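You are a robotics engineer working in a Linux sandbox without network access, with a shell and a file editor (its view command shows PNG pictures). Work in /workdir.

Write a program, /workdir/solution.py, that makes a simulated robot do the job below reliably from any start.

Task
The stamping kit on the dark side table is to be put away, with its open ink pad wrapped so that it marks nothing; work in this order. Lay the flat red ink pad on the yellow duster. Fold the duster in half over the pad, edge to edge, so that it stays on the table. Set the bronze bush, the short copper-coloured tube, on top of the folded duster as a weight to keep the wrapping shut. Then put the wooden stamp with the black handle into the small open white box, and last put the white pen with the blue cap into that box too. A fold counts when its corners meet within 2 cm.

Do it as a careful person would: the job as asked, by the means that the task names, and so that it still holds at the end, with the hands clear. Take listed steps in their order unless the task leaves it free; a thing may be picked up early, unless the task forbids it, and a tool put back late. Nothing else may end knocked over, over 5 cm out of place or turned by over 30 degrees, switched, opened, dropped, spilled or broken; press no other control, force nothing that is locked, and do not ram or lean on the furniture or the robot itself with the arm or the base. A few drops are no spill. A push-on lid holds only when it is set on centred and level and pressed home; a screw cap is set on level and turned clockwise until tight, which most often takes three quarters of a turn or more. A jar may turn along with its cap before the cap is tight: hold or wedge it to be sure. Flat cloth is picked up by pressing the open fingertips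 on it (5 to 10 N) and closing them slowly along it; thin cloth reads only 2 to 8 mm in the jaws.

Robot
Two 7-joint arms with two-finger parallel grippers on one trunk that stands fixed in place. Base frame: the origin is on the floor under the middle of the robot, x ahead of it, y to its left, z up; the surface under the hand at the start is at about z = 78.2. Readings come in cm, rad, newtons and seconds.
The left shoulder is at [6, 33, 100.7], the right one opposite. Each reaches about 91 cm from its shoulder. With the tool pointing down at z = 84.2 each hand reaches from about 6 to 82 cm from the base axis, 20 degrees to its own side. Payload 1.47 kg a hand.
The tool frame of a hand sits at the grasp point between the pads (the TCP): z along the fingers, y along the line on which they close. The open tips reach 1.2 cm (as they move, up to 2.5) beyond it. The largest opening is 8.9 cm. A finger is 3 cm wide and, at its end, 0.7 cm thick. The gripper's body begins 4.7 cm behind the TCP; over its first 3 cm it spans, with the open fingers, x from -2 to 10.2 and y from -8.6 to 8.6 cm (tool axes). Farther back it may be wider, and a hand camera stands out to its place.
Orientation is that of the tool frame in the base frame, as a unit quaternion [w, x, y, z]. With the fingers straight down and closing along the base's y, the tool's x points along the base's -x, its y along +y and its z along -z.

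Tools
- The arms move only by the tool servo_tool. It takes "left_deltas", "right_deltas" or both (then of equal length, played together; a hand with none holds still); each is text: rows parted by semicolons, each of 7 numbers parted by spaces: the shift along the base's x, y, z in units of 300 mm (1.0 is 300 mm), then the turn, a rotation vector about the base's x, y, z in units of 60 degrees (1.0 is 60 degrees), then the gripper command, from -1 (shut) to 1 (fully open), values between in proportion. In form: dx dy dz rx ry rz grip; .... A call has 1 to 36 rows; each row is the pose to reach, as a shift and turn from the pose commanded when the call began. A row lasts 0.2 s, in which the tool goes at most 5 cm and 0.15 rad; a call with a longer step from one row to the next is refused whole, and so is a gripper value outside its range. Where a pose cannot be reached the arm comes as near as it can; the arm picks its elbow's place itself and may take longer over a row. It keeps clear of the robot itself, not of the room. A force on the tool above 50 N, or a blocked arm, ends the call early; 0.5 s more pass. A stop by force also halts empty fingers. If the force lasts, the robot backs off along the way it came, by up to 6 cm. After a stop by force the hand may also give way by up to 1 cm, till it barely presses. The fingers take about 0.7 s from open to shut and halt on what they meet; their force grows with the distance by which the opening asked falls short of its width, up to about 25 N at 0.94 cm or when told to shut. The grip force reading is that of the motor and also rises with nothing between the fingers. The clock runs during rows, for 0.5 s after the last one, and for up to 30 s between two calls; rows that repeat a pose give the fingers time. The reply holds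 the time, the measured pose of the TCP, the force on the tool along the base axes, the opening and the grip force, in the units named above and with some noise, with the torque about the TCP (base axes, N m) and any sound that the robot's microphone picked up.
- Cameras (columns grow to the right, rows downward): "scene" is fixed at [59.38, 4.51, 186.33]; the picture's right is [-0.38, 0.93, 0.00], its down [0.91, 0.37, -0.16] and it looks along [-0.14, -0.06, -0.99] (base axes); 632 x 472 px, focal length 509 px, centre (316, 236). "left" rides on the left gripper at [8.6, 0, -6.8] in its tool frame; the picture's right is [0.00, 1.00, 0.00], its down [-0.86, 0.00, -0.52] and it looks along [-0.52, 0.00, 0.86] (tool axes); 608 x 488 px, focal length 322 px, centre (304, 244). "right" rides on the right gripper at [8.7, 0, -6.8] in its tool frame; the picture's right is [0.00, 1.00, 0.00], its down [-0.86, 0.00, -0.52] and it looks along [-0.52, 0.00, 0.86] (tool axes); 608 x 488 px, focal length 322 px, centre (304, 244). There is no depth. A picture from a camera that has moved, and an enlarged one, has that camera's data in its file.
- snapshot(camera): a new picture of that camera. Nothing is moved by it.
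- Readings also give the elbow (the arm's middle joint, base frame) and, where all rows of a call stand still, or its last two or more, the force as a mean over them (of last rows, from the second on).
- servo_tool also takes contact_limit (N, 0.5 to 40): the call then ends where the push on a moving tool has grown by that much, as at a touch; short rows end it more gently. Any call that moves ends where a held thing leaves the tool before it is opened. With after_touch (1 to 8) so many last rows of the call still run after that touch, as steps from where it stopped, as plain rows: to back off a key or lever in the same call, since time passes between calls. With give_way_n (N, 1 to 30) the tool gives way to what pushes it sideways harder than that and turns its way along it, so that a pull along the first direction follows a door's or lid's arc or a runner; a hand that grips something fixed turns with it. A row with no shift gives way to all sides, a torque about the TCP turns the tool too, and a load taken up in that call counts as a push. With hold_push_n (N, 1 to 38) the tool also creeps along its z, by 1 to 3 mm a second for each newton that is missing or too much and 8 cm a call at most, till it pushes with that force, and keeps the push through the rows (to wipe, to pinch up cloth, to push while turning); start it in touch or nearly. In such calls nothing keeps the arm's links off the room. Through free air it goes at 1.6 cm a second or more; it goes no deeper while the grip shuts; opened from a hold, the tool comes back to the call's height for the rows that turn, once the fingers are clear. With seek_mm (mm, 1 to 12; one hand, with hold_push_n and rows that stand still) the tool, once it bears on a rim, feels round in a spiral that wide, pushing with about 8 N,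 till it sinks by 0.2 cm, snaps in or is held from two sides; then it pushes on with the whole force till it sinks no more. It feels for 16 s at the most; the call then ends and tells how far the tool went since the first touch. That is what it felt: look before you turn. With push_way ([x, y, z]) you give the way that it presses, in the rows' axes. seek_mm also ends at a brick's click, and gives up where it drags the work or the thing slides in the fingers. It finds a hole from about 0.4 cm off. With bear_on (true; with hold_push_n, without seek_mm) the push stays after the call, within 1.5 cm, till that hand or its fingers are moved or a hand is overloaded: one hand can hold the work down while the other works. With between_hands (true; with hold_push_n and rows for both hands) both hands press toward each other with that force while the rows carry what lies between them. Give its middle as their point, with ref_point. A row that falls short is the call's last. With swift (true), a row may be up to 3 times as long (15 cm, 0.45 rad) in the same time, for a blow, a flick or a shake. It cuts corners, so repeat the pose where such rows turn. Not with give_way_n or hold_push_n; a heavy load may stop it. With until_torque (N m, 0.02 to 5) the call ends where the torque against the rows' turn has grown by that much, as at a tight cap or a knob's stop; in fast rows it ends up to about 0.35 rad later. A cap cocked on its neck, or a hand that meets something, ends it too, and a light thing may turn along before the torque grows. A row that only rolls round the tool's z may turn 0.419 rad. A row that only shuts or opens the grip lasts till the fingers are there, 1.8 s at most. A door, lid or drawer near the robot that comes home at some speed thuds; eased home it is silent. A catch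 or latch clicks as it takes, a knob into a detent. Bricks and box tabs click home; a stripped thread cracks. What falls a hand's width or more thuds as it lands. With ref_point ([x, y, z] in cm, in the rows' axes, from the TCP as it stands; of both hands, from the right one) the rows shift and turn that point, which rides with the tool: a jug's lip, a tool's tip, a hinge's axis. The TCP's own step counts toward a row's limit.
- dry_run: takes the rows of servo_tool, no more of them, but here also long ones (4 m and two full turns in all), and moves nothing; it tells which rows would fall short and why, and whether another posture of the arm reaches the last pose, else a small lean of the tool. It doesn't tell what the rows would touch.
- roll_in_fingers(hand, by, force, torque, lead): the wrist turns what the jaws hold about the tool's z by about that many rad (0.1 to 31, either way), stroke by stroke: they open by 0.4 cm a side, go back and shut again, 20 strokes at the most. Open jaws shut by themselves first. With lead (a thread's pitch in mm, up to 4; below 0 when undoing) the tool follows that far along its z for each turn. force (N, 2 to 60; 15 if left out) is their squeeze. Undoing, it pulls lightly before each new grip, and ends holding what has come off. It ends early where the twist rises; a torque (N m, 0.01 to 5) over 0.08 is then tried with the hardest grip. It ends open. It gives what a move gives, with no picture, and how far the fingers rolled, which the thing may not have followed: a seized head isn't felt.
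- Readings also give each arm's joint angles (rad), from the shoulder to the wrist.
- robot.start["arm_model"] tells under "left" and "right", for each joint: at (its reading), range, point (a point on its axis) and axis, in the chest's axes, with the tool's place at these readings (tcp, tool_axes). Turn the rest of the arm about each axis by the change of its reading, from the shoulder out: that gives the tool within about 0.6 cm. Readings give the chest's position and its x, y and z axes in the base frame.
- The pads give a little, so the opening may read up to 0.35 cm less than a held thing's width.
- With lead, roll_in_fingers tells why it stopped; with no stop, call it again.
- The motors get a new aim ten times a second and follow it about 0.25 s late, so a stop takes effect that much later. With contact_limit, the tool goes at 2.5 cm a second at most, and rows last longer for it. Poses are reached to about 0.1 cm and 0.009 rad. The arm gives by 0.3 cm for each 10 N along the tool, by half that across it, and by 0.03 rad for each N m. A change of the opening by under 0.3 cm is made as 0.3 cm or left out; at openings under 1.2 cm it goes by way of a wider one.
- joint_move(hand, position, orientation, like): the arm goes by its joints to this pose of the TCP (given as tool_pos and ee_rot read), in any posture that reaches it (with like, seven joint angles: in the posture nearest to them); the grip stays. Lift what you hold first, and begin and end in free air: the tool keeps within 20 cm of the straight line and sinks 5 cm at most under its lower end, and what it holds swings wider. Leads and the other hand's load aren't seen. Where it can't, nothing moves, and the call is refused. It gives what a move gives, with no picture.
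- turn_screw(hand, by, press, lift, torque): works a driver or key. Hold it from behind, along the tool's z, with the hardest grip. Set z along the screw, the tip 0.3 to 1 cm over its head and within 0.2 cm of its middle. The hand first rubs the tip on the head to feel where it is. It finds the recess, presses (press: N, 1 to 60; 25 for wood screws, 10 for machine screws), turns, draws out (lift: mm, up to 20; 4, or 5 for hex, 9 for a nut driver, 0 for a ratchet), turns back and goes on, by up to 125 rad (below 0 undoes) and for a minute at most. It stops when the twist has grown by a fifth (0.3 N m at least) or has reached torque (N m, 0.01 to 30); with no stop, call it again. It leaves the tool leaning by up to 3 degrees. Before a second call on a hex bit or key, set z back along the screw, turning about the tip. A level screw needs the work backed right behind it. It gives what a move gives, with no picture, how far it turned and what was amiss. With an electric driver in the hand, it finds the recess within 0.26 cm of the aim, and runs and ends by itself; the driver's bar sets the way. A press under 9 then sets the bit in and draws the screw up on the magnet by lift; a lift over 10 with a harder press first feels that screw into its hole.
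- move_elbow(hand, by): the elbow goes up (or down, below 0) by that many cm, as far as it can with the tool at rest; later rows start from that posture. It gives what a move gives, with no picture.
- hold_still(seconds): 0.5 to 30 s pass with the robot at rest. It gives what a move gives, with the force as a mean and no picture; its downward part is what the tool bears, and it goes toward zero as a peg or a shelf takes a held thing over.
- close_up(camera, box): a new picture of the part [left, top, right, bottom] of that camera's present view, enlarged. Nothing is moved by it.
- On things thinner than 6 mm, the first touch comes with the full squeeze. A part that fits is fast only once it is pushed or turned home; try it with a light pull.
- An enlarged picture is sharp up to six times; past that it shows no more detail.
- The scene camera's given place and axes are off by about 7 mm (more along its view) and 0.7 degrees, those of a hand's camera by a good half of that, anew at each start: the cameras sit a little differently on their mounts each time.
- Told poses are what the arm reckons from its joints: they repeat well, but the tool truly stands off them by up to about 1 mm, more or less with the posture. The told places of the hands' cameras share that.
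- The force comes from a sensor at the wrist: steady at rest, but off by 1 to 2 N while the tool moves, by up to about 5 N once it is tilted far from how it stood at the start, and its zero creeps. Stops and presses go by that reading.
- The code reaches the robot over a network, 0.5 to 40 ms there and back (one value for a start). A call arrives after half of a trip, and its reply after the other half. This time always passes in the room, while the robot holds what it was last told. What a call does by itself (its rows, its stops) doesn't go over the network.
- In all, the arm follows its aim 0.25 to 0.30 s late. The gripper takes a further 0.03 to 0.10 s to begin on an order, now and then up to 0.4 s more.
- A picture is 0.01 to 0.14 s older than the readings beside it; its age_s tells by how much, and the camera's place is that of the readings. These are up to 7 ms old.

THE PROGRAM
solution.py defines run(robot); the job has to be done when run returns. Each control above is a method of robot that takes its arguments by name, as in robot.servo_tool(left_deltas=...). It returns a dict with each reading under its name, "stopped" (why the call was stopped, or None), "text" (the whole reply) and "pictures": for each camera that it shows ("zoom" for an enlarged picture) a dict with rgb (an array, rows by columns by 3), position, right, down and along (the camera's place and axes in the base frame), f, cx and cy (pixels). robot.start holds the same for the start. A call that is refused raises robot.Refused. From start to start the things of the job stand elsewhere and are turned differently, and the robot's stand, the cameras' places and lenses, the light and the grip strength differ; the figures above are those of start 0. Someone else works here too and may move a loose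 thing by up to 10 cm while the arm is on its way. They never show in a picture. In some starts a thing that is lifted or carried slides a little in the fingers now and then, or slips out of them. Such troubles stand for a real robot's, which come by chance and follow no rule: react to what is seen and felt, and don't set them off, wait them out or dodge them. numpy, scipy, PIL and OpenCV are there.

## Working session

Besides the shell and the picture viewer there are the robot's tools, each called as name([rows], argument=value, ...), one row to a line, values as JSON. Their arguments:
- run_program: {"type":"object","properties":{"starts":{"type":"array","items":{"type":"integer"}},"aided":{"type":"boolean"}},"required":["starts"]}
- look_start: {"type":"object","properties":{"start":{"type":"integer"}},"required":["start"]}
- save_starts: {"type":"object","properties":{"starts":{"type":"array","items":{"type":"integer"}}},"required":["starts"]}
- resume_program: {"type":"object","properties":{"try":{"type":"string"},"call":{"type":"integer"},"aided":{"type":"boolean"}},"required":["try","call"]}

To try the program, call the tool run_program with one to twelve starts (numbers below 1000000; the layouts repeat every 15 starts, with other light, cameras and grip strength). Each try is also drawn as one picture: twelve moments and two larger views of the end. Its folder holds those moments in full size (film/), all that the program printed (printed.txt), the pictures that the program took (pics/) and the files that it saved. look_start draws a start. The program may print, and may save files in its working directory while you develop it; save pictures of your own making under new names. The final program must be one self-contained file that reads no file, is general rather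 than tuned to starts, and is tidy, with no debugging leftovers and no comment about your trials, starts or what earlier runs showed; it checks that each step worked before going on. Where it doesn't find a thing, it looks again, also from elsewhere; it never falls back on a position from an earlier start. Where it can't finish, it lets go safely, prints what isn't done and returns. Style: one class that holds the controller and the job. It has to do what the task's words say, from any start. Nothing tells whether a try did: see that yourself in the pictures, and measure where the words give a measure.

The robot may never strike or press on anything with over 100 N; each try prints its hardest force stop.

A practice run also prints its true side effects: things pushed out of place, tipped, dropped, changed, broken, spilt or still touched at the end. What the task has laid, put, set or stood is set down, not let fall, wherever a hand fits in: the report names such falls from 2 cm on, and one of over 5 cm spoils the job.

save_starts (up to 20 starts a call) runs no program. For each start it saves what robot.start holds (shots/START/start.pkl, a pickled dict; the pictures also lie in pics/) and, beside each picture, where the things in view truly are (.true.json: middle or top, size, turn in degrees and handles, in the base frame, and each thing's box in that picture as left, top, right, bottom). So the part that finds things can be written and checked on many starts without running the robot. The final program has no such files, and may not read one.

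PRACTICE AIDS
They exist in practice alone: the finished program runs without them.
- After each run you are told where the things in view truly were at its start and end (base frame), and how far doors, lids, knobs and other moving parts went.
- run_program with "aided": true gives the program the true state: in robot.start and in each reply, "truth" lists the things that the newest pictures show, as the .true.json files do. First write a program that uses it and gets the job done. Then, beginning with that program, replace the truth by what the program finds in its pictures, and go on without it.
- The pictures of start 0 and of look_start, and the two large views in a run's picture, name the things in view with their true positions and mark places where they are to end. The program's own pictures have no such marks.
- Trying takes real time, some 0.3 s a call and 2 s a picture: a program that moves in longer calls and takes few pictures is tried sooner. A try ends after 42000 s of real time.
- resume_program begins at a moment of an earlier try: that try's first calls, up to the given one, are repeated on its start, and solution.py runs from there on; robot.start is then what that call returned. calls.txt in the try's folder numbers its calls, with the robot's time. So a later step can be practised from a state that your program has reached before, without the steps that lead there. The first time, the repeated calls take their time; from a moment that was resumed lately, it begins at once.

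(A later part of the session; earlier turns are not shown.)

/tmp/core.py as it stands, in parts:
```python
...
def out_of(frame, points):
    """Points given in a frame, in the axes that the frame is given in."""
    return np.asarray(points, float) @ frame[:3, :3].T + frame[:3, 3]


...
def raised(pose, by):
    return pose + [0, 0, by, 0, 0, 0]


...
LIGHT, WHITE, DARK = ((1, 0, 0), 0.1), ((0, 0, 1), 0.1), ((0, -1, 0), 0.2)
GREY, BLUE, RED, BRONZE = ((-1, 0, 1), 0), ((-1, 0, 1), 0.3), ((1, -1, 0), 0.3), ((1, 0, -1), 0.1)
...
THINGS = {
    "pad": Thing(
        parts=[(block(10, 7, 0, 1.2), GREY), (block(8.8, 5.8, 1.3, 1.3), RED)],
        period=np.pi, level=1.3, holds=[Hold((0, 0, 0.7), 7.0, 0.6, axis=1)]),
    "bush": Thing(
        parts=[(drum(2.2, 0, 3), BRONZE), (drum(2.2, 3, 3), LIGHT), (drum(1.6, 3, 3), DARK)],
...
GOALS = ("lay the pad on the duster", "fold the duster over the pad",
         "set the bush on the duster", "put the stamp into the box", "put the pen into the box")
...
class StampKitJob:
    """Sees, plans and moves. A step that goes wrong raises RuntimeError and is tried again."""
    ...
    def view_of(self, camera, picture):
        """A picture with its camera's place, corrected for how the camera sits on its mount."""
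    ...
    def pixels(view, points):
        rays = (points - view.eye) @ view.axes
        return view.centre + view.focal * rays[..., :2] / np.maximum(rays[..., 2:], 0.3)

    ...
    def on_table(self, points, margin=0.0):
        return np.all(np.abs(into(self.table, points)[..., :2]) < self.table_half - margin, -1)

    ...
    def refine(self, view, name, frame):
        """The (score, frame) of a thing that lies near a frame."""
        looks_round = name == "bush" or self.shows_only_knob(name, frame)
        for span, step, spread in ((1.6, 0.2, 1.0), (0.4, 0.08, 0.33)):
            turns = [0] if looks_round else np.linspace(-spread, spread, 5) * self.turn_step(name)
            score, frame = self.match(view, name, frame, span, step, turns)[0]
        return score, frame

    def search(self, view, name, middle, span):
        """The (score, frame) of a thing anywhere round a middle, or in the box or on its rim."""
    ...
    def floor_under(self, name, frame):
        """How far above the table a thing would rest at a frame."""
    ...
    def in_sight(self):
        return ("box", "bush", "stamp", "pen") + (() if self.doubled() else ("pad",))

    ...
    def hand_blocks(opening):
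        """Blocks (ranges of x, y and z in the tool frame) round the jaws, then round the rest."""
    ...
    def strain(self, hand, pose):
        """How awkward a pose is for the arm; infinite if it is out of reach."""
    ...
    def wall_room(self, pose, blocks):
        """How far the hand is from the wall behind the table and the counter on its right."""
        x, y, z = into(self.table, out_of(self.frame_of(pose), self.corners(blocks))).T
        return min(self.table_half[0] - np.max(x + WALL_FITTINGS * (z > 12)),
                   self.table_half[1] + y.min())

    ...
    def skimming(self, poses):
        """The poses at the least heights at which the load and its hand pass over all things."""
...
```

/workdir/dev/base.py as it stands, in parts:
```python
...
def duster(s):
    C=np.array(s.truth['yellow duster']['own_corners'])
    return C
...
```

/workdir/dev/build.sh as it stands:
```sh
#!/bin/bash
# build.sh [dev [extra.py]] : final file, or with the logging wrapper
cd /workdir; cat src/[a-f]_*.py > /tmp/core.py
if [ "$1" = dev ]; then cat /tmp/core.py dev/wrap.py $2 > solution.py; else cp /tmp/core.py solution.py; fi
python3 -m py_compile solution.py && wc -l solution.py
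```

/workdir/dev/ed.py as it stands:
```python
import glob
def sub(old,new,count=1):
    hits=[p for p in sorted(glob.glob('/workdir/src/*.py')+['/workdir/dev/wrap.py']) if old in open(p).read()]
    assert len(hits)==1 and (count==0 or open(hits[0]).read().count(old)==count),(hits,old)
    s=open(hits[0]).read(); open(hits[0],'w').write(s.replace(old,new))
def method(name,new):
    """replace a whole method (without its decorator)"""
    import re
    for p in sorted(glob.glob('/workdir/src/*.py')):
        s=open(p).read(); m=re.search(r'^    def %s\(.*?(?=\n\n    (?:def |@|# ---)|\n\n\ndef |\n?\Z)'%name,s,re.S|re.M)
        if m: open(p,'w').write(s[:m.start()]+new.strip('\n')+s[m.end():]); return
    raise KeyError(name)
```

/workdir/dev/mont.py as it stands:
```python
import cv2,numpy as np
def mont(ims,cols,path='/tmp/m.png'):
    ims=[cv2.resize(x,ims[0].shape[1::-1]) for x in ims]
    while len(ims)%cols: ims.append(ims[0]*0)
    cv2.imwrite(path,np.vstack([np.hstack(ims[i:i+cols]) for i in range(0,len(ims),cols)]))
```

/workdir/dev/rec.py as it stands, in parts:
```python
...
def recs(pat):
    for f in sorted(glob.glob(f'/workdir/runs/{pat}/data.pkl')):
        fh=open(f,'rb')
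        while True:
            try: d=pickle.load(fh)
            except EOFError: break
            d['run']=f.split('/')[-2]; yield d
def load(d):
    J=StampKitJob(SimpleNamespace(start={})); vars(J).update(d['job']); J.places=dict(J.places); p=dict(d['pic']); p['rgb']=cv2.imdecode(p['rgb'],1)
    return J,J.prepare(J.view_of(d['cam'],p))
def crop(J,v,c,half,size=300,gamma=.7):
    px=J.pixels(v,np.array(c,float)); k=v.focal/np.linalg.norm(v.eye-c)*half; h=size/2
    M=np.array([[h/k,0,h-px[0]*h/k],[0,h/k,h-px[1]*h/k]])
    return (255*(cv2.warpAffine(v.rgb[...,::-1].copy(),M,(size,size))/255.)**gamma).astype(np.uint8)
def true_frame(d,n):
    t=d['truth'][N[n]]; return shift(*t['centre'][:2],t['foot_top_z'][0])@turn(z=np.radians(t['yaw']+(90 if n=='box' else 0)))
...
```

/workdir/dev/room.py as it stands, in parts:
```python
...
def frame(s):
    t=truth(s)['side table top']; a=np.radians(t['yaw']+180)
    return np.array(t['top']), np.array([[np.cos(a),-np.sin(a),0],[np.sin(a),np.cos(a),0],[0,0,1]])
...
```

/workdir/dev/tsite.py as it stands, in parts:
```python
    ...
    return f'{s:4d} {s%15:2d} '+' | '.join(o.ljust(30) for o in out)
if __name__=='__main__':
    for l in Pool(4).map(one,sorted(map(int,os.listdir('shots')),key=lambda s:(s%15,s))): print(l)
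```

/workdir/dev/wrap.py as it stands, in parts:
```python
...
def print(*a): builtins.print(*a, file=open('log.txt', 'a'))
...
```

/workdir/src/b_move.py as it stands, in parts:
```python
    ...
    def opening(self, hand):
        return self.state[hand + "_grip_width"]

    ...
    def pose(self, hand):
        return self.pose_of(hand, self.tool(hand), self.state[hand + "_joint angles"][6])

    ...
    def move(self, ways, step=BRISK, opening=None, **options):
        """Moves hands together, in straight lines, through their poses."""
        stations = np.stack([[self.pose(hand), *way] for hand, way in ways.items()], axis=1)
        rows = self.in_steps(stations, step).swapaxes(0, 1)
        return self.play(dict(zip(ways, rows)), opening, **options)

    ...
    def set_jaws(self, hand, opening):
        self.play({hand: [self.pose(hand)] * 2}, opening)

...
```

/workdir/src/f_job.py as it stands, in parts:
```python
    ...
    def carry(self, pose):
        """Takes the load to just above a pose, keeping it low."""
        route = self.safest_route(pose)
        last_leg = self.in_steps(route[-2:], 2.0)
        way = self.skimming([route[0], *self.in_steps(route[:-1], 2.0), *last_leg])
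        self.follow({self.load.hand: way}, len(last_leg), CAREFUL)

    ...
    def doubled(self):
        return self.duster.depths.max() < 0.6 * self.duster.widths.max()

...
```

```bash
cd /workdir && cat dev/tfind.py; python3 - <<'E'
import sys; sys.path.insert(0,'dev')
from ed import *
sub('''        return ("box", "bush", "stamp", "pen") + (() if self.doubled() else ("pad",))''',
'''        covered = self.doubled() and "pad" in self.places
        return ("box", "bush", "stamp", "pen") + (() if covered else ("pad",))''')
E
cat > dev/x_drop.py <<'E'

MOST_TRIES = 22
_Dev = Dev
class Dev(_Dev):
    """practises the recovery: lets the stamp go at random places and leans"""
    drops = 0
    def get_bearings(s):
        super().get_bearings(); s.__class__.rng = np.random.default_rng(int(s.top * 1000)); s.__class__.whole = s.rng.random() < .4
    def goals_left(s): return [g for g in super().goals_left() if s.whole or g in GOALS[3:]]
    def plan_site(s): return super().plan_site() if s.whole else SimpleNamespace(in_way=[], shift=np.zeros(3))
    def put_down(s, targets):
        if s.load.name != 'stamp' or s.undone[0] != GOALS[3] or s.drops >= (3 if s.whole else 5): return super().put_down(targets)
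        s.__class__.drops += 1; r = s.rng; h = s.load.hand
        for _ in range(3000):
            kind = r.choice(['duster', 'box', 'any'])
            c = {'duster': s.duster.frame[:3, 3] - 7 * s.duster.frame[:3, 1], 'box': s.places['box'][:3, 3], 'any': out_of(s.table, [-3, -15, 0])}[kind] + [*r.uniform(-1, 1, 2) * {'duster': 6, 'box': 14, 'any': 14}[kind], 0]
            p = s.pose(h); p[:2] = c[:2]; p[3] += r.uniform(-1, 1); a = r.uniform(0, 6.3); p[4:] = r.uniform(.25, .6) * np.array([np.cos(a), np.sin(a)])
            p = raised(s.skimming([p])[0], r.uniform(0, 3))
            if s.strain(h, p) < 9 and s.wall_room(p, s.hand_blocks(6)) > 4 and s.on_table(c, 12) and np.linalg.norm((c - s.places['bush'][:3, 3])[:2]) > 6: break
        else: return super().put_down(targets)
        s.carry(p); s.move({h: [raised(s.pose(h), r.uniform(0, 3))]}); s.set_jaws(h, min(8.9, s.opening(h) + 3.5)); s.load = None
        raise RuntimeError('DROP ' + kind)
E
dev/build.sh dev dev/x_drop.py
```

```text
# offline: refine at truth and blind search in recorded pictures
from rec import *
import time,collections
R=collections.defaultdict(list); seen=Counter()
for d in recs(sys.argv[1]):
    if 'pen' not in d['job']['places'] or d['job']['load']: continue
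    J,v=load(d)
    for n in sys.argv[2].split(','):
        T=true_frame(d,n); px=J.pixels(v,T[:3,3]+[0,0,2]).astype(int)
        if not(30<px[0]<570 and 30<px[1]<440 and v.clear[px[1],px[0]]): continue
        k=(n,d['cam']=='scene',round(J.floor_under(n,T),1)); seen[d['run'],k]+=1
        if seen[d['run'],k]>1: continue
        t=time.time(); sc,F=J.search(v,n,J.table[:3,3],J.table_half+8); t=time.time()-t
        R[k].append(f"{J.refine(v,n,T)[0]:.2f}/{sc:.2f}:{np.linalg.norm(F[:3,3]-T[:3,3]):.1f}{'T' if F[2,2]<.7 else ''}")
        if n in FOR_THE_BOX and k[2]!=.4 and k[1]:
            fs=max(J.refine(v,n,J.match(v,n,J.settled(n,J.places['box']@turn(x=a),h),13,.3,np.arange(0,6.3,.3))[0][1])[0]-.08*(a>0) for a in (0,1.5708) for h in (.4,7)); R[n,'false in box'].append(f'{fs:.2f} ({t:.1f}s)')
for k in sorted(R,key=str): print(k,*R[k])
1444 solution.py
```

run_program(starts=[176,177,178,179,180,181,182,183,184,185,186,188], aided=true)

```text
start 176: the program ran to its end; ended at 2605 s after 806 calls; force stops 0; side effects: none; picture: runs/036_start176/film.png
truly, at the start (base frame, cm): red ink pad middle [35.4, 23.6, 77.8], turned 27.0 degrees; yellow duster middle [56.7, -6.0, 77.2], its own corners [[68.1, 5.2, 77.2], [46.3, 5.5, 77.2], [45.8, -16.5, 77.2], [67.6, -16.9, 77.2]], 100% lying open; side table top top [53.9, -5.8, 77.1], turned -180.0 degrees; bronze bush middle [42.1, -15.1, 78.6], turned 171.0 degrees; paid stamp middle [38.4, -31.8, 81.0], turned -92.0 degrees; small white box middle [66.1, -32.0, 80.6], turned 82.0 degrees; ballpoint pen middle [36.7, 1.7, 77.6], turned -22.0 degrees; mini oven flex middle [76.6, -45.4, 108.3]; microwave flex middle [76.5, -43.2, 94.2]
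truly, at the end (base frame, cm): red ink pad middle [35.4, 23.6, 77.8], turned 27.0 degrees; yellow duster middle [56.6, -6.5, 77.2], its own corners [[68.0, 4.6, 77.2], [46.2, 5.2, 77.2], [45.5, -16.8, 77.2], [67.3, -17.4, 77.2]], 100% lying open; side table top top [53.9, -5.8, 77.1], turned -180.0 degrees; bronze bush middle [42.1, -15.1, 78.6], turned 171.0 degrees; paid stamp middle [63.1, -32.0, 79.0], turned 173.0 degrees; small white box middle [66.1, -32.0, 80.6], turned 82.0 degrees; ballpoint pen middle [66.2, -31.9, 79.5], turned -169.0 degrees
truly, parts that move: microwave door turns from 0 (shut) to 100 (open) degrees: 0 at the start, 0 to 0 on the way, 0 at the end

start 177: the program ran to its end; ended at 569 s after 223 calls; force stops 0; side effects: none; picture: runs/036_start177/film.png
truly, at the start (base frame, cm): red ink pad middle [42.0, 22.2, 79.3], turned -151.0 degrees; yellow duster middle [56.2, -0.3, 78.7], its own corners [[66.3, 12.1, 78.7], [44.6, 10.0, 78.7], [46.5, -11.9, 78.7], [68.2, -9.9, 78.7]], 100% lying open; side table top top [53.4, -0.4, 78.6], turned -173.0 degrees; bronze bush middle [36.7, -13.4, 80.1], turned 173.0 degrees; paid stamp middle [39.2, -32.6, 82.5], turned -172.0 degrees; small white box middle [71.4, -27.2, 82.1], turned -27.0 degrees; ballpoint pen middle [43.0, -15.3, 79.1], turned 106.0 degrees; picking list middle [61.4, 25.7, 78.6], its own corners [[49.5, 30.6, 78.7], [52.8, 16.2, 78.6], [73.2, 20.8, 78.6], [70.0, 35.2, 78.6]], 100% lying open
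truly, at the end (base frame, cm): red ink pad middle [49.8, 1.0, 79.4], turned 95.0 degrees; yellow duster middle [48.8, 0.5, 79.1], its own corners [[43.6, 11.1, 79.7], [43.4, 11.4, 78.7], [45.1, -10.5, 78.7], [45.2, -9.9, 79.6]], 48% lying open; side table top top [53.4, -0.4, 78.6], turned -173.0 degrees; bronze bush middle [49.6, 0.7, 81.6], turned 148.0 degrees; paid stamp middle [72.4, -24.2, 80.5], turned -118.0 degrees; small white box middle [71.4, -27.1, 82.1], turned -27.0 degrees; ballpoint pen middle [70.2, -26.9, 81.0], turned -135.0 degrees; office light switch middle [68.0, 54.7, 116.2], turned to 50.0 degrees (shut 0.0, open 50.0)
truly, parts that move: office light switch turns from 0 (shut) to 50 (open) degrees: 50 at the start, 50 to 50 on the way, 50 at the end; microwave door turns from 0 (shut) to 100 (open) degrees: 0 at the start, 0 to 0 on the way, 0 at the end

start 178: the program ran to its end; ended at 2475 s after 774 calls; force stops 0; side effects: paid stamp was dropped, not set down; paid stamp was let fall 9 cm into its place; picture: runs/036_start178/film.png
truly, at the start (base frame, cm): red ink pad middle [36.0, 23.8, 77.7], turned -164.0 degrees; yellow duster middle [56.0, -3.6, 77.1], its own corners [[66.3, 8.6, 77.1], [44.5, 6.9, 77.1], [46.2, -15.1, 77.1], [67.9, -13.4, 77.1]], 100% lying open; side table top top [53.2, -3.7, 77.0], turned -174.0 degrees; bronze bush middle [54.8, -32.8, 78.5], turned 44.0 degrees; paid stamp middle [37.4, -15.8, 80.9], turned -81.0 degrees; small white box middle [69.5, -28.1, 80.5], turned 131.0 degrees; ballpoint pen middle [32.5, -0.2, 77.5], turned -91.0 degrees
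truly, at the end (base frame, cm): yellow duster middle [50.5, -4.1, 77.5], its own corners [[45.1, 6.5, 78.0], [45.1, 6.8, 77.1], [46.8, -15.0, 77.1], [47.6, -14.5, 78.0]], 49% lying open; side table top top [53.2, -3.7, 77.0], turned -174.0 degrees; bronze bush middle [51.1, -3.8, 80.0], turned -160.0 degrees; paid stamp middle [54.7, -9.0, 79.1], turned -25.0 degrees; small white box middle [69.5, -28.1, 80.5], turned 131.0 degrees; ballpoint pen middle [32.5, -0.2, 77.5], turned -91.0 degrees; picking list middle [61.6, 22.3, 77.0], its own corners [[49.8, 27.4, 77.1], [52.9, 12.9, 77.0], [73.4, 17.2, 77.0], [70.4, 31.7, 77.0]], 100% lying open; office light switch middle [68.7, 51.2, 114.6], turned to 50.0 degrees (shut 0.0, open 50.0)
truly, parts that move: office light switch turns from 0 (shut) to 50 (open) degrees: 50 at the start, 50 to 50 on the way, 50 at the end; microwave door turns from 0 (shut) to 100 (open) degrees: 0 at the start, 0 to 0 on the way, 0 at the end

start 179: the program ran to its end; ended at 580 s after 182 calls; force stops 0; side effects: none; picture: runs/036_start179/film.png
truly, at the start (base frame, cm): red ink pad middle [30.3, 24.5, 78.2], turned -120.0 degrees; yellow duster middle [55.2, -1.2, 77.7], its own corners [[65.6, 10.9, 77.7], [43.8, 9.5, 77.7], [45.2, -12.5, 77.7], [66.9, -11.1, 77.7]], 100% lying open; side table top top [52.4, -1.2, 77.6], turned -175.0 degrees; bronze bush middle [32.5, -11.2, 79.1], turned 105.0 degrees; paid stamp middle [40.0, -21.8, 81.5], turned -3.0 degrees; small white box middle [56.9, -30.0, 81.1], turned -9.0 degrees; ballpoint pen middle [38.0, 6.0, 78.0], turned -81.0 degrees
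truly, at the end (base frame, cm): red ink pad middle [30.3, 24.5, 78.2], turned -120.0 degrees; yellow duster middle [55.5, -0.9, 77.7], its own corners [[65.8, 11.3, 77.7], [44.1, 9.7, 77.7], [45.6, -12.3, 77.7], [67.3, -10.7, 77.7]], 100% lying open; side table top top [52.4, -1.2, 77.6], turned -175.0 degrees; bronze bush middle [32.5, -11.2, 79.1], turned 105.0 degrees; paid stamp middle [56.2, -27.6, 79.5], turned 171.0 degrees; small white box middle [57.0, -30.0, 81.1], turned -10.0 degrees; ballpoint pen middle [60.8, -30.6, 78.4], turned 80.0 degrees; office light switch middle [68.5, 53.5, 115.2], turned to 50.0 degrees (shut 0.0, open 50.0)
truly, parts that move: office light switch turns from 0 (shut) to 50 (open) degrees: 50 at the start, 50 to 50 on the way, 50 at the end; microwave door turns from 0 (shut) to 100 (open) degrees: 0 at the start, 0 to 0 on the way, 0 at the end

start 180: the program ran to its end; ended at 458 s after 166 calls; force stops 0; side effects: none; picture: runs/036_start180/film.png
truly, at the start (base frame, cm): red ink pad middle [41.1, 20.6, 79.4], turned -96.0 degrees; yellow duster middle [50.9, -5.2, 78.9], its own corners [[62.2, 6.1, 78.9], [40.4, 6.3, 78.9], [40.1, -15.7, 78.9], [61.9, -16.0, 78.9]], 100% lying open; side table top top [48.1, -5.0, 78.8], turned -179.0 degrees; bronze bush middle [29.1, -38.4, 80.3], turned -84.0 degrees; paid stamp middle [39.0, -37.4, 82.7], turned 82.0 degrees; small white box middle [53.4, -29.1, 82.3], turned 66.0 degrees; ballpoint pen middle [36.9, -8.8, 79.2], turned -99.0 degrees; picking list middle [58.8, 20.2, 78.8], its own corners [[47.5, 26.3, 78.8], [49.3, 11.6, 78.8], [70.1, 14.0, 78.8], [68.4, 28.7, 78.8]], 100% lying open
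truly, at the end (base frame, cm): red ink pad middle [41.1, 20.6, 79.4], turned -96.0 degrees; yellow duster middle [49.8, -5.2, 78.9], its own corners [[62.2, 4.8, 78.9], [40.6, 7.3, 78.9], [37.9, -14.5, 78.9], [59.6, -17.0, 78.9]], 100% lying open; side table top top [48.1, -5.0, 78.8], turned -179.0 degrees; bronze bush middle [29.1, -38.4, 80.3], turned -84.0 degrees; paid stamp middle [55.7, -31.1, 80.7], turned -119.0 degrees; small white box middle [54.4, -29.3, 82.3], turned 64.0 degrees; ballpoint pen middle [55.6, -27.4, 79.6], turned 175.0 degrees; office light switch middle [68.4, 48.3, 116.4], turned to 50.0 degrees (shut 0.0, open 50.0)
truly, parts that move: office light switch turns from 0 (shut) to 50 (open) degrees: 50 at the start, 50 to 50 on the way, 50 at the end; microwave door turns from 0 (shut) to 100 (open) degrees: 0 at the start, 0 to 0 on the way, 0 at the end

start 181: the program ran to its end; ended at 693 s after 268 calls; force stops 0; side effects: paid stamp was dropped, not set down; paid stamp was let fall 11 cm into its place; picture: runs/036_start181/film.png
truly, at the start (base frame, cm): red ink pad middle [37.6, 21.0, 78.2], turned 6.0 degrees; yellow duster middle [59.8, -2.7, 77.7], its own corners [[70.7, 8.8, 77.7], [48.9, 8.4, 77.7], [49.3, -13.6, 77.7], [71.0, -13.2, 77.7]], 100% lying open; side table top top [57.0, -2.7, 77.6], turned -178.0 degrees; bronze bush middle [41.9, -29.4, 79.1], turned -113.0 degrees; paid stamp middle [37.6, -36.2, 81.5], turned -16.0 degrees; small white box middle [62.4, -26.8, 81.1], turned -29.0 degrees; ballpoint pen middle [36.7, -7.2, 78.0], turned 56.0 degrees
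truly, at the end (base frame, cm): red ink pad middle [37.6, 21.0, 78.2], turned 6.0 degrees; yellow duster middle [60.0, -3.3, 77.7], its own corners [[70.5, 8.7, 77.7], [48.8, 7.5, 77.7], [49.9, -14.5, 77.7], [71.6, -13.3, 77.7]], 100% lying open; side table top top [57.0, -2.7, 77.6], turned -178.0 degrees; bronze bush middle [41.9, -29.4, 79.1], turned -113.0 degrees; paid stamp middle [62.7, -28.4, 79.5], turned 4.0 degrees; small white box middle [62.5, -26.7, 81.1], turned -29.0 degrees; ballpoint pen middle [52.9, -24.0, 78.0], turned -117.0 degrees
truly, parts that move: microwave door turns from 0 (shut) to 100 (open) degrees: 0 at the start, 0 to 0 on the way, 0 at the end

start 182: the program ran to its end; ended at 533 s after 192 calls; force stops 0; side effects: none; picture: runs/036_start182/film.png
truly, at the start (base frame, cm): red ink pad middle [39.0, 12.7, 77.9], turned -99.0 degrees; yellow duster middle [54.1, -12.8, 77.4], its own corners [[66.6, -2.9, 77.4], [44.9, -0.2, 77.4], [42.1, -22.0, 77.4], [63.8, -24.7, 77.4]], 100% lying open; side table top top [51.3, -12.3, 77.3], turned 174.0 degrees; bronze bush middle [31.7, -28.4, 78.8], turned 166.0 degrees; paid stamp middle [43.3, -41.9, 81.2], turned -74.0 degrees; small white box middle [63.0, -39.7, 80.8], turned 100.0 degrees; ballpoint pen middle [31.3, -2.9, 77.7], turned 72.0 degrees; mini oven flex middle [69.7, -54.1, 108.5]; microwave flex middle [69.9, -51.8, 94.4]; picking list middle [64.7, 11.5, 77.3], its own corners [[54.2, 18.8, 77.3], [54.3, 4.0, 77.3], [75.3, 4.2, 77.3], [75.2, 19.0, 77.3]], 100% lying open
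truly, at the end (base frame, cm): red ink pad middle [48.1, -10.2, 78.0], turned -98.0 degrees; yellow duster middle [47.3, -10.5, 77.8], its own corners [[44.4, 1.0, 78.3], [44.3, 1.3, 77.4], [41.3, -20.4, 77.4], [41.7, -20.1, 78.3]], 49% lying open; side table top top [51.3, -12.3, 77.3], turned 174.0 degrees; bronze bush middle [47.9, -10.7, 80.3], turned 128.0 degrees; paid stamp middle [60.2, -40.4, 79.2], turned 12.0 degrees; small white box middle [63.0, -39.7, 80.8], turned 100.0 degrees; ballpoint pen middle [63.0, -39.3, 79.7], turned -153.0 degrees
truly, parts that move: microwave door turns from 0 (shut) to 100 (open) degrees: 0 at the start, 0 to 0 on the way, 0 at the end

start 183: the program ran to its end; ended at 305 s after 102 calls; force stops 0; side effects: paid stamp was dropped, not set down; paid stamp was let fall 8 cm into its place; picture: runs/036_start183/film.png
truly, at the start (base frame, cm): red ink pad middle [36.8, 25.0, 78.0], turned -169.0 degrees; yellow duster middle [61.5, -5.1, 77.4], its own corners [[71.7, 7.1, 77.4], [50.0, 5.4, 77.5], [51.6, -16.6, 77.4], [73.3, -14.8, 77.5]], 100% lying open; side table top top [58.7, -5.2, 77.4], turned -174.0 degrees; bronze bush middle [47.2, -29.6, 78.8], turned -77.0 degrees; paid stamp middle [40.7, -17.3, 81.2], turned -124.0 degrees; small white box middle [67.4, -26.5, 80.8], turned 59.0 degrees; ballpoint pen middle [36.8, 4.3, 77.8], turned -169.0 degrees; picking list middle [67.0, 20.8, 77.4], its own corners [[55.2, 25.9, 77.4], [58.3, 11.4, 77.4], [78.8, 15.8, 77.4], [75.7, 30.2, 77.4]], 100% lying open; office light switch middle [74.0, 49.7, 114.9], turned to 50.0 degrees (shut 0.0, open 50.0)
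truly, at the end (base frame, cm): red ink pad middle [36.8, 25.0, 78.0], turned -169.0 degrees; yellow duster middle [61.2, -5.5, 77.4], its own corners [[71.4, 6.7, 77.4], [49.7, 4.8, 77.5], [51.5, -17.1, 77.4], [73.2, -15.2, 77.5]], 100% lying open; side table top top [58.7, -5.2, 77.4], turned -174.0 degrees; bronze bush middle [47.2, -29.6, 78.8], turned -77.0 degrees; paid stamp middle [64.8, -26.0, 81.6], turned 77.0 degrees; small white box middle [67.6, -26.4, 80.8], turned 59.0 degrees; ballpoint pen middle [69.4, -23.4, 78.2], turned -32.0 degrees
truly, parts that move: office light switch turns from 0 (shut) to 50 (open) degrees: 50 at the start, 50 to 50 on the way, 50 at the end; microwave door turns from 0 (shut) to 100 (open) degrees: 0 at the start, 0 to 0 on the way, 0 at the end

start 184: the program ran to its end; ended at 672 s after 197 calls; force stops 0; side effects: none; picture: runs/036_start184/film.png
truly, at the start (base frame, cm): red ink pad middle [36.2, 32.0, 78.3], turned 24.0 degrees; yellow duster middle [60.3, 5.4, 77.7], its own corners [[70.5, 17.7, 77.7], [48.7, 15.8, 77.7], [50.6, -6.2, 77.7], [72.3, -4.3, 77.7]], 100% lying open; side table top top [57.5, 5.3, 77.6], turned -174.0 degrees; bronze bush middle [54.0, -28.5, 79.1], turned 27.0 degrees; paid stamp middle [61.7, -23.9, 81.5], turned 63.0 degrees; small white box middle [73.7, -11.9, 81.1], turned 88.0 degrees; ballpoint pen middle [44.8, 24.4, 78.1], turned 11.0 degrees; picking list middle [65.7, 31.3, 77.6], its own corners [[53.8, 36.3, 77.7], [57.0, 21.9, 77.6], [77.5, 26.4, 77.6], [74.3, 40.8, 77.6]], 100% lying open
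truly, at the end (base frame, cm): red ink pad middle [36.2, 32.0, 78.3], turned 24.0 degrees; yellow duster middle [59.2, 4.5, 77.7], its own corners [[67.1, 18.3, 77.7], [46.0, 12.7, 77.7], [51.6, -8.5, 77.7], [72.6, -2.8, 77.7]], 100% lying open; side table top top [57.5, 5.3, 77.6], turned -174.0 degrees; bronze bush middle [54.0, -28.5, 79.1], turned 27.0 degrees; paid stamp middle [70.8, -12.4, 79.5], turned -179.0 degrees; small white box middle [73.7, -11.9, 81.1], turned 88.0 degrees; ballpoint pen middle [74.3, -13.8, 79.9], turned -22.0 degrees
truly, parts that move: microwave door turns from 0 (shut) to 100 (open) degrees: 0 at the start, 0 to 0 on the way, 0 at the end

start 185: the program ran to its end; ended at 333 s after 102 calls; force stops 0; side effects: paid stamp was dropped, not set down; paid stamp was let fall 10 cm into its place; picture: runs/036_start185/film.png
truly, at the start (base frame, cm): red ink pad middle [46.1, 16.7, 78.2], turned 7.0 degrees; yellow duster middle [57.1, -7.3, 77.6], its own corners [[68.4, 4.0, 77.7], [46.6, 4.1, 77.7], [46.3, -17.9, 77.7], [68.1, -18.1, 77.7]], 100% lying open; side table top top [54.3, -7.1, 77.6], turned -179.0 degrees; bronze bush middle [42.4, -40.3, 79.1], turned -120.0 degrees; paid stamp middle [39.2, -28.6, 81.5], turned -136.0 degrees; small white box middle [62.4, -38.8, 81.1], turned -49.0 degrees; ballpoint pen middle [34.7, -10.2, 78.0], turned 64.0 degrees; picking list middle [64.9, 18.0, 77.6], its own corners [[53.6, 24.1, 77.6], [55.4, 9.4, 77.6], [76.2, 12.0, 77.6], [74.4, 26.7, 77.6]], 100% lying open; office light switch middle [74.4, 46.2, 115.1], turned to 50.0 degrees (shut 0.0, open 50.0); mini oven flex middle [77.3, -46.6, 108.8]
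truly, at the end (base frame, cm): red ink pad middle [46.1, 16.7, 78.2], turned 7.0 degrees; yellow duster middle [57.3, -7.3, 77.6], its own corners [[68.4, 4.2, 77.7], [46.6, 3.9, 77.7], [46.7, -18.1, 77.7], [68.5, -17.9, 77.7]], 100% lying open; side table top top [54.3, -7.1, 77.6], turned -179.0 degrees; bronze bush middle [42.1, -40.3, 79.1], turned -123.0 degrees; paid stamp middle [45.7, -39.8, 79.1], turned 25.0 degrees; small white box middle [62.4, -38.8, 81.1], turned -49.0 degrees; ballpoint pen middle [34.7, -10.2, 78.0], turned 64.0 degrees
truly, parts that move: office light switch turns from 0 (shut) to 50 (open) degrees: 50 at the start, 50 to 50 on the way, 50 at the end; microwave door turns from 0 (shut) to 100 (open) degrees: 0 at the start, 0 to 0 on the way, 0 at the end

start 186: the program ran to its end; ended at 2542 s after 815 calls; force stops 0; side effects: paid stamp was let fall 4 cm into its place; picture: runs/036_start186/film.png
truly, at the start (base frame, cm): red ink pad middle [27.9, 24.8, 79.6], turned -16.0 degrees; yellow duster middle [50.7, -6.5, 79.0], its own corners [[61.5, 5.2, 79.0], [39.7, 4.4, 79.0], [40.3, -17.6, 79.0], [62.1, -16.8, 79.0]], 100% lying open; side table top top [47.9, -6.5, 78.9], turned -177.0 degrees; bronze bush middle [28.0, -22.3, 80.4], turned 84.0 degrees; paid stamp middle [33.5, -30.2, 82.8], turned 89.0 degrees; small white box middle [49.1, -37.2, 82.4], turned 152.0 degrees; ballpoint pen middle [31.1, -14.3, 79.4], turned -26.0 degrees; mini oven flex middle [72.6, -44.9, 110.1]; microwave flex middle [72.4, -42.6, 96.0]; picking list middle [57.4, 19.1, 78.9], its own corners [[45.8, 24.7, 79.0], [48.2, 10.1, 78.9], [68.9, 13.5, 78.9], [66.5, 28.1, 78.9]], 100% lying open
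truly, at the end (base frame, cm): yellow duster middle [44.9, -6.7, 79.4], its own corners [[40.1, 4.3, 79.8], [40.0, 4.4, 79.0], [40.5, -17.4, 79.0], [41.4, -16.9, 80.1]], 50% lying open; side table top top [47.9, -6.5, 78.9], turned -177.0 degrees; bronze bush middle [45.4, -6.5, 81.9], turned -5.0 degrees; paid stamp middle [42.4, -17.3, 81.3], turned -76.0 degrees; small white box middle [49.1, -37.2, 82.4], turned 152.0 degrees; ballpoint pen middle [31.1, -14.3, 79.4], turned -26.0 degrees; picking list middle [57.4, 19.1, 78.9], its own corners [[45.8, 24.7, 79.0], [48.2, 10.1, 78.9], [68.9, 13.5, 78.9], [66.5, 28.1, 78.9]], 100% lying open
truly, parts that move: microwave door turns from 0 (shut) to 100 (open) degrees: 0 at the start, 0 to 0 on the way, 0 at the end

start 188: the program ran to its end; ended at 670 s after 219 calls; force stops 0; side effects: none; picture: runs/036_start188/film.png
truly, at the start (base frame, cm): red ink pad middle [31.2, 19.6, 79.2], turned 176.0 degrees; yellow duster middle [54.8, -6.2, 78.7], its own corners [[66.3, 4.8, 78.7], [44.5, 5.5, 78.7], [43.7, -16.5, 78.7], [65.5, -17.2, 78.7]], 100% lying open; side table top top [52.0, -5.9, 78.6], turned 180.0 degrees; bronze bush middle [38.7, -0.4, 80.1], turned 86.0 degrees; paid stamp middle [52.5, -22.7, 82.5], turned -2.0 degrees; small white box middle [51.3, -38.5, 82.1], turned -49.0 degrees; ballpoint pen middle [46.2, 15.3, 79.0], turned 123.0 degrees; picking list middle [63.2, 19.0, 78.6], its own corners [[52.0, 25.3, 78.6], [53.4, 10.6, 78.6], [74.3, 12.6, 78.6], [72.9, 27.4, 78.6]], 100% lying open
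truly, at the end (base frame, cm): red ink pad middle [48.4, -5.5, 79.3], turned -95.0 degrees; yellow duster middle [47.5, -5.9, 79.1], its own corners [[43.9, 5.5, 79.6], [43.7, 5.6, 78.7], [42.4, -16.3, 78.7], [42.7, -16.0, 79.6]], 49% lying open; side table top top [52.0, -5.9, 78.6], turned 180.0 degrees; bronze bush middle [48.0, -5.9, 81.6], turned 81.0 degrees; paid stamp middle [52.5, -36.3, 80.5], turned -53.0 degrees; small white box middle [51.3, -38.5, 82.1], turned -49.0 degrees; ballpoint pen middle [52.5, -40.0, 79.4], turned -159.0 degrees
truly, parts that move: microwave door turns from 0 (shut) to 100 (open) degrees: 0 at the start, 0 to 0 on the way, 0 at the end
```

```bash
cd /workdir && cat > dev/sum2.sh <<'E'
#!/bin/bash
for d in /workdir/runs/$1_*; do echo "== $(basename $d): $(grep -E 'Trying|Not done|job is|Error' $d/log.txt | sed -E 's/Trying to (put|lay|set|see) (the )?([a-z]+)[^:]*:/\3:/; s/; the commanded.*//; s/stopped in row [0-9]+ \([a-z]+ hand\): //; s/ the / /g' | uniq -c | tr -s ' ' | sed 's/^ 1 / /' | paste -sd'|' | cut -c1-900)"; done
E
chmod +x dev/sum2.sh; dev/sum2.sh 036
```

```text
== 036_start176:  stamp: DROP duster| 20 what: stamp is nowhere to be seen| stamp: stamp is no longer where it was| stamp: DROP any| stamp: DROP duster| stamp: stamp is no longer where it was| stamp: DROP duster| stamp: stamp is no longer where it was| stamp: DROP duster| stamp: stamp is no longer where it was| stamp: stamp can't be put down as it is held| pen: pen is no longer where it was| The job is done.
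== 036_start177:  pad: pad is no longer where it was| stamp: DROP any| stamp: stamp is no longer where it was| 2 stamp: DROP duster| The job is done.
== 036_start178:  stamp: DROP any| stamp: DROP duster| 23 what: stamp is nowhere to be seen| Not done: put stamp into box; put pen into box
== 036_start179:  stamp: DROP duster| stamp: stamp is no longer where it was| stamp: DROP any| 3 stamp: DROP duster| stamp: stamp is no longer where it was| The job is done.
== 036_start180:  stamp: DROP box| stamp: a hand met something on its way down| stamp: held thing left tool| stamp: DROP duster| 2 stamp: DROP any| stamp: stamp can't be put down as it is held| The job is done.
== 036_start181:  2 stamp: DROP any| stamp: stamp is no longer where it was| stamp: DROP any| stamp: DROP duster| stamp: DROP any| 6 pen: pen can't be put down as it is held| 16 pen: no hand can get at pen| Not done: put pen into box
== 036_start182:  stamp: DROP any| stamp: DROP duster| stamp: DROP any| stamp: stamp is no longer where it was| The job is done.
== 036_start183:  2 stamp: DROP any| 2 stamp: DROP duster| The job is done.
== 036_start184:  stamp: DROP any| stamp: DROP duster| stamp: held thing left tool| stamp: stamp is no longer where it was| stamp: DROP duster| stamp: stamp is no longer where it was| stamp: DROP any| 2 stamp: stamp can't be put down as it is held| The job is done.
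== 036_start185:  2 stamp: DROP duster| 2 stamp: DROP any| 18 stamp: no hand can get at stamp| Not done: put stamp into box; put pen into box
== 036_start186:  stamp: DROP duster| stamp: stamp is no longer where it was| stamp: DROP any| stamp: DROP duster| 23 what: stamp is nowhere to be seen| Not done: put stamp into box; put pen into box
== 036_start188:  stamp: DROP any| 2 stamp: DROP duster| stamp: stamp is no longer where it was| stamp: stamp can't be put down as it is held| The job is done.
```

```bash
cd /workdir && cat dev/mont.py && cat > dev/mkfall.py <<'E'
# collects distinct pictures of the stamp (not held) from dev runs
from rec import *
out=[]; seen=Counter()
for pat in sys.argv[2:]:
  for d in recs(pat):
    t=d['truth'].get('paid stamp'); L=d['job']['load']
    if not t or 'stamp' not in d['job']['places'] or (L and L.name=='stamp'): continue
    J=StampKitJob(SimpleNamespace(start={})); vars(J).update(d['job']); v=J.view_of(d['cam'],d['pic']); px=J.pixels(v,np.array(t['centre']))
    if not(30<px[0]<570 and 30<px[1]<460): continue
    kind='scene' if d['cam']=='scene' else 'low' if v.eye[2]-J.top<17.5 else 'hover' if v.eye[2]-J.top<23 else 'high'
    if kind=='scene' and L: continue
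    if kind in('low','hover') and np.linalg.norm((J.pose(d['cam'])[:3]-t['centre'])[:2])>7: continue
    k=(d['run'],kind,tuple(np.round(t['centre'])),round(t['tilt']/10)); seen[k]+=1
    if seen[k]>(2 if kind=='high' else 1): continue
    d['kind']=kind; out.append(d)
pickle.dump(out,open(sys.argv[1],'wb')); print(Counter((d['kind'],d['truth']['paid stamp']['tilt']>30) for d in out)); print(out[5]['truth']['paid stamp'])
E
cd dev && python3 mkfall.py /workdir/fall.pkl '036_*' && python3 - <<'E'
from rec import *
D=[d for d in pickle.load(open('/workdir/fall.pkl','rb')) if d['kind']=='scene' and d['truth']['paid stamp']['tilt']>3]
ims=[]
for d in D:
    J,v=load(d); t=d['truth']['paid stamp']; sc,F=J.search(v,'stamp',np.array(t['centre']),3); c=out_of(F,[0,0,3.85]); e=np.linalg.norm((c-t['centre'])[:2])
    im=crop(J,v,np.array(t['centre']),8,140); cv2.putText(im,f"{d['run'][-3:]} {d['n']} t{t['tilt']}",(2,12),0,.42,(255,255,255),1); cv2.putText(im,f"{sc:.2f} e{e:.1f}",(2,134),0,.45,(0,255,0) if sc>.55 and e<1 else (255,0,255),1); ims.append(im)
while len(ims)%9: ims.append(ims[0]*0)
cv2.imwrite('/tmp/m.png',np.vstack([np.hstack(ims[i:i+9]) for i in range(0,len(ims),9)]))
E
```

```text
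import cv2,numpy as np
def mont(ims,cols,path='/tmp/m.png'):
    ims=[cv2.resize(x,ims[0].shape[1::-1]) for x in ims]
    while len(ims)%cols: ims.append(ims[0]*0)
    cv2.imwrite(path,np.vstack([np.hstack(ims[i:i+cols]) for i in range(0,len(ims),cols)]))
Counter({('scene', True): 50, ('hover', True): 44, ('low', True): 40, ('hover', False): 19, ('low', False): 18, ('scene', False): 12, ('high', True): 10, ('high', False): 1})
{'name': 'paid stamp', 'centre': [59.9, -8.2, 78.7], 'size': [6.0, 3.0, 7.8], 'yaw': -80.0, 'tilt': 91, 'foot_top_z': [77.1, 80.3]}
```

View /tmp/m.png

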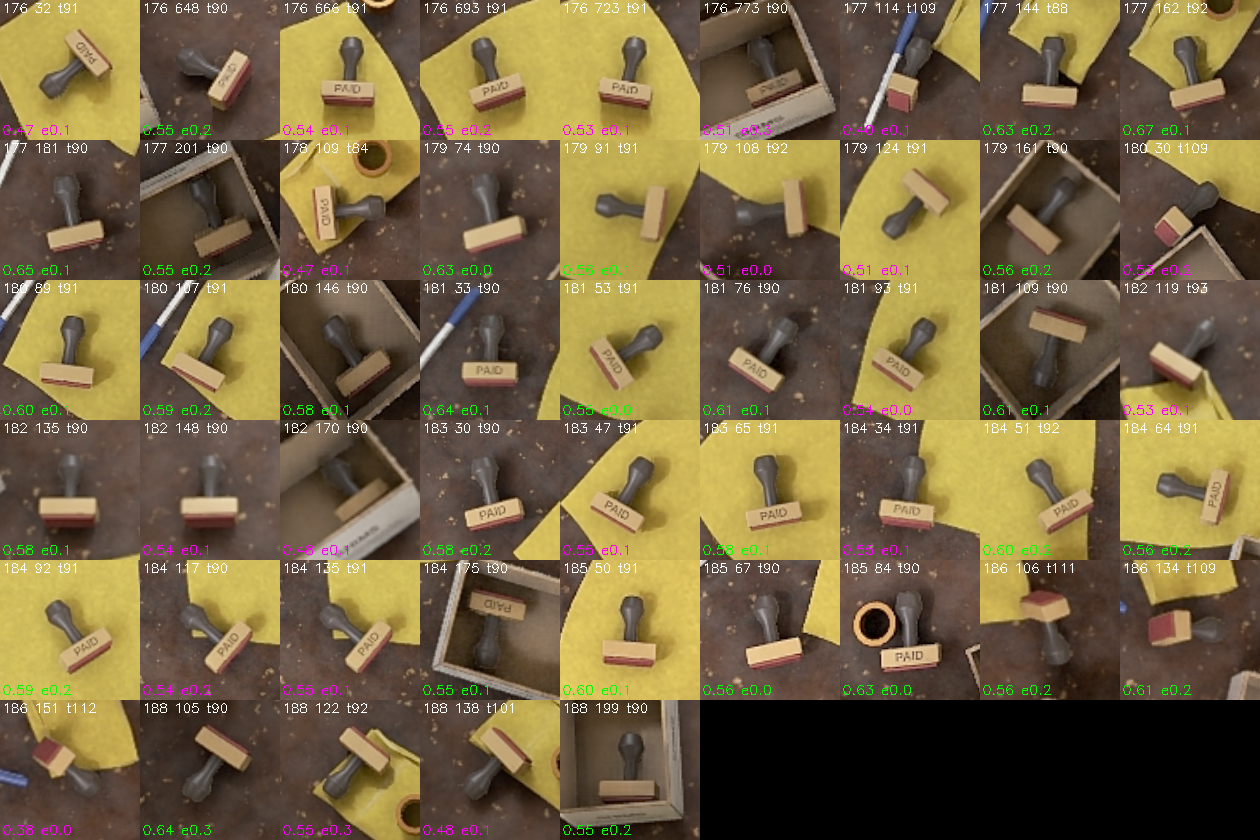

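```bash
cd /workdir/dev && python3 mkfall.py /workdir/fall.pkl '036_*' '035_*' '017_*' '019_*' && cat > tfall.py <<'E'
from rec import *
import core, os, collections
from multiprocessing import Pool
cv2.setNumThreads(1)
D=pickle.load(open('/workdir/fall.pkl','rb'))
def base(i):
    d=D[i]; J,v=load(d); t=d['truth']['paid stamp']
    if t['tilt']<5: return true_frame(d,'stamp')
    sc=next((e for e in D if e['run']==d['run'] and e['kind']=='scene' and np.linalg.norm(np.subtract(e['truth']['paid stamp']['centre'],t['centre']))<.35),None)
    if sc is None: return None
    J,v=load(sc); s,F=J.search(v,'stamp',np.array(t['centre']),3)
    return F if np.linalg.norm((out_of(F,[0,0,3.85])-t['centre'])[:2])<.6 else None
if not os.path.exists('/workdir/fallF.pkl'): pickle.dump(Pool(2).map(base,range(len(D))),open('/workdir/fallF.pkl','wb'))
FF=pickle.load(open('/workdir/fallF.pkl','rb'))
def setlooks(L): THINGS['stamp'].parts[:]=[(p,l) for (p,_),l in zip(THINGS['stamp'].parts,L)]
V={'base':(None,LIGHT,None,GREY),'red':(RED,LIGHT,None,GREY),'red+white':(RED,WHITE,None,GREY),'red+white+neck':(RED,WHITE,GREY,GREY),'red+mix':(RED,((.4,0,.6),.05),None,GREY),'red+mix+neck':(RED,((.4,0,.6),.05),GREY,GREY)}
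def ev(i):
    if FF[i] is None: return None
    d=D[i]; J,v=load(d); out=[]
    for L in V.values(): setlooks(L); out.append(J.refine(v,'stamp',FF[i])[0])
    return (d['kind'],'up' if FF[i][2,2]>.7 else 'side' if abs(FF[i][2,1])>.7 else 'end',{0:'table',.4:'box'}.get(J.floor_under('stamp',FF[i]),'cloth')),out
if __name__=='__main__':
    R=collections.defaultdict(list)
    for r in Pool(2).map(ev,range(len(D))):
        if r: R[r[0]].append(r[1])
    print(list(V))
    for k in sorted(R): a=np.array(R[k]); print(' '.join(k).ljust(18),f'{len(a):3d}',' | '.join(f'{x:.2f} {y:.2f}' for x,y in zip(a.min(0),np.median(a,0))))
E
time python3 tfall.py
```

```text
Counter({('hover', False): 52, ('scene', True): 50, ('scene', False): 48, ('hover', True): 44, ('low', True): 40, ('low', False): 37, ('high', False): 29, ('high', True): 10})
{'name': 'paid stamp', 'centre': [59.9, -8.2, 78.7], 'size': [6.0, 3.0, 7.8], 'yaw': -80.0, 'tilt': 91, 'foot_top_z': [77.1, 80.3]}
['base', 'red', 'red+white', 'red+white+neck', 'red+mix', 'red+mix+neck']
high end table       3 0.42 0.48 | 0.42 0.43 | 0.42 0.44 | 0.41 0.42 | 0.42 0.44 | 0.41 0.43
high side box        1 0.46 0.46 | 0.25 0.25 | 0.23 0.23 | 0.30 0.30 | 0.24 0.24 | 0.31 0.31
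high side cloth      6 0.32 0.49 | 0.11 0.37 | 0.04 0.39 | 0.13 0.42 | 0.07 0.38 | 0.16 0.42
high up box         14 0.60 0.73 | 0.60 0.73 | 0.60 0.73 | 0.60 0.73 | 0.60 0.73 | 0.60 0.73
high up cloth        1 0.52 0.52 | 0.52 0.52 | 0.62 0.62 | 0.62 0.62 | 0.60 0.60 | 0.60 0.60
high up table       14 0.00 0.57 | 0.00 0.57 | 0.00 0.54 | 0.00 0.34 | 0.00 0.55 | 0.00 0.35
hover end cloth      1 0.56 0.56 | 0.52 0.52 | 0.52 0.52 | 0.52 0.52 | 0.52 0.52 | 0.52 0.52
hover end table      3 0.45 0.55 | 0.45 0.55 | 0.41 0.53 | 0.45 0.52 | 0.43 0.54 | 0.46 0.53
hover side box       6 0.32 0.52 | 0.29 0.39 | 0.22 0.37 | 0.14 0.39 | 0.25 0.38 | 0.15 0.40
hover side cloth    19 0.25 0.57 | 0.26 0.53 | 0.35 0.59 | 0.40 0.59 | 0.35 0.57 | 0.41 0.58
hover side table    15 0.49 0.57 | 0.45 0.56 | 0.43 0.53 | 0.47 0.55 | 0.44 0.54 | 0.48 0.55
hover up box        16 0.30 0.60 | 0.30 0.60 | 0.30 0.60 | 0.30 0.60 | 0.30 0.60 | 0.30 0.60
hover up cloth       3 0.44 0.50 | 0.44 0.50 | 0.49 0.61 | 0.49 0.61 | 0.48 0.58 | 0.48 0.58
hover up table      33 0.54 0.61 | 0.54 0.61 | 0.51 0.59 | 0.50 0.59 | 0.52 0.60 | 0.52 0.60
low end cloth        1 0.43 0.43 | 0.34 0.34 | 0.34 0.34 | 0.34 0.34 | 0.34 0.34 | 0.34 0.34
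low end table        3 0.41 0.49 | 0.20 0.30 | 0.12 0.14 | 0.17 0.22 | 0.18 0.24 | 0.23 0.27
low side box         1 0.36 0.36 | 0.28 0.28 | 0.22 0.22 | 0.22 0.22 | 0.25 0.25 | 0.24 0.24
low side cloth      19 0.25 0.42 | 0.25 0.42 | 0.25 0.39 | 0.27 0.43 | 0.26 0.38 | 0.27 0.44
low side table      16 0.44 0.53 | 0.44 0.53 | 0.36 0.48 | 0.37 0.51 | 0.41 0.50 | 0.38 0.52
low up box           1 0.60 0.60 | 0.60 0.60 | 0.60 0.60 | 0.60 0.60 | 0.60 0.60 | 0.60 0.60
low up cloth         3 0.39 0.43 | 0.39 0.43 | 0.47 0.52 | 0.42 0.49 | 0.45 0.49 | 0.41 0.47
low up table        33 0.47 0.57 | 0.47 0.57 | 0.41 0.53 | 0.21 0.39 | 0.44 0.54 | 0.21 0.40
scene end table      5 0.41 0.56 | 0.32 0.47 | 0.33 0.47 | 0.33 0.45 | 0.33 0.48 | 0.33 0.45
scene side box       8 0.51 0.58 | 0.15 0.39 | 0.13 0.38 | 0.20 0.40 | 0.14 0.38 | 0.20 0.41
scene side cloth    21 0.50 0.58 | 0.33 0.44 | 0.36 0.48 | 0.41 0.51 | 0.36 0.47 | 0.40 0.50
scene side table    16 0.57 0.63 | 0.44 0.50 | 0.44 0.49 | 0.45 0.50 | 0.44 0.50 | 0.45 0.50
scene up box        19 0.50 0.62 | 0.50 0.62 | 0.50 0.62 | 0.50 0.62 | 0.50 0.62 | 0.50 0.62
scene up cloth       3 0.45 0.50 | 0.45 0.50 | 0.57 0.58 | 0.57 0.58 | 0.56 0.56 | 0.56 0.56
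scene up table      26 0.56 0.67 | 0.56 0.67 | 0.53 0.64 | 0.53 0.64 | 0.55 0.65 | 0.55 0.65
real	9m14.320s
user	16m40.021s
sys	0m21.538s
```

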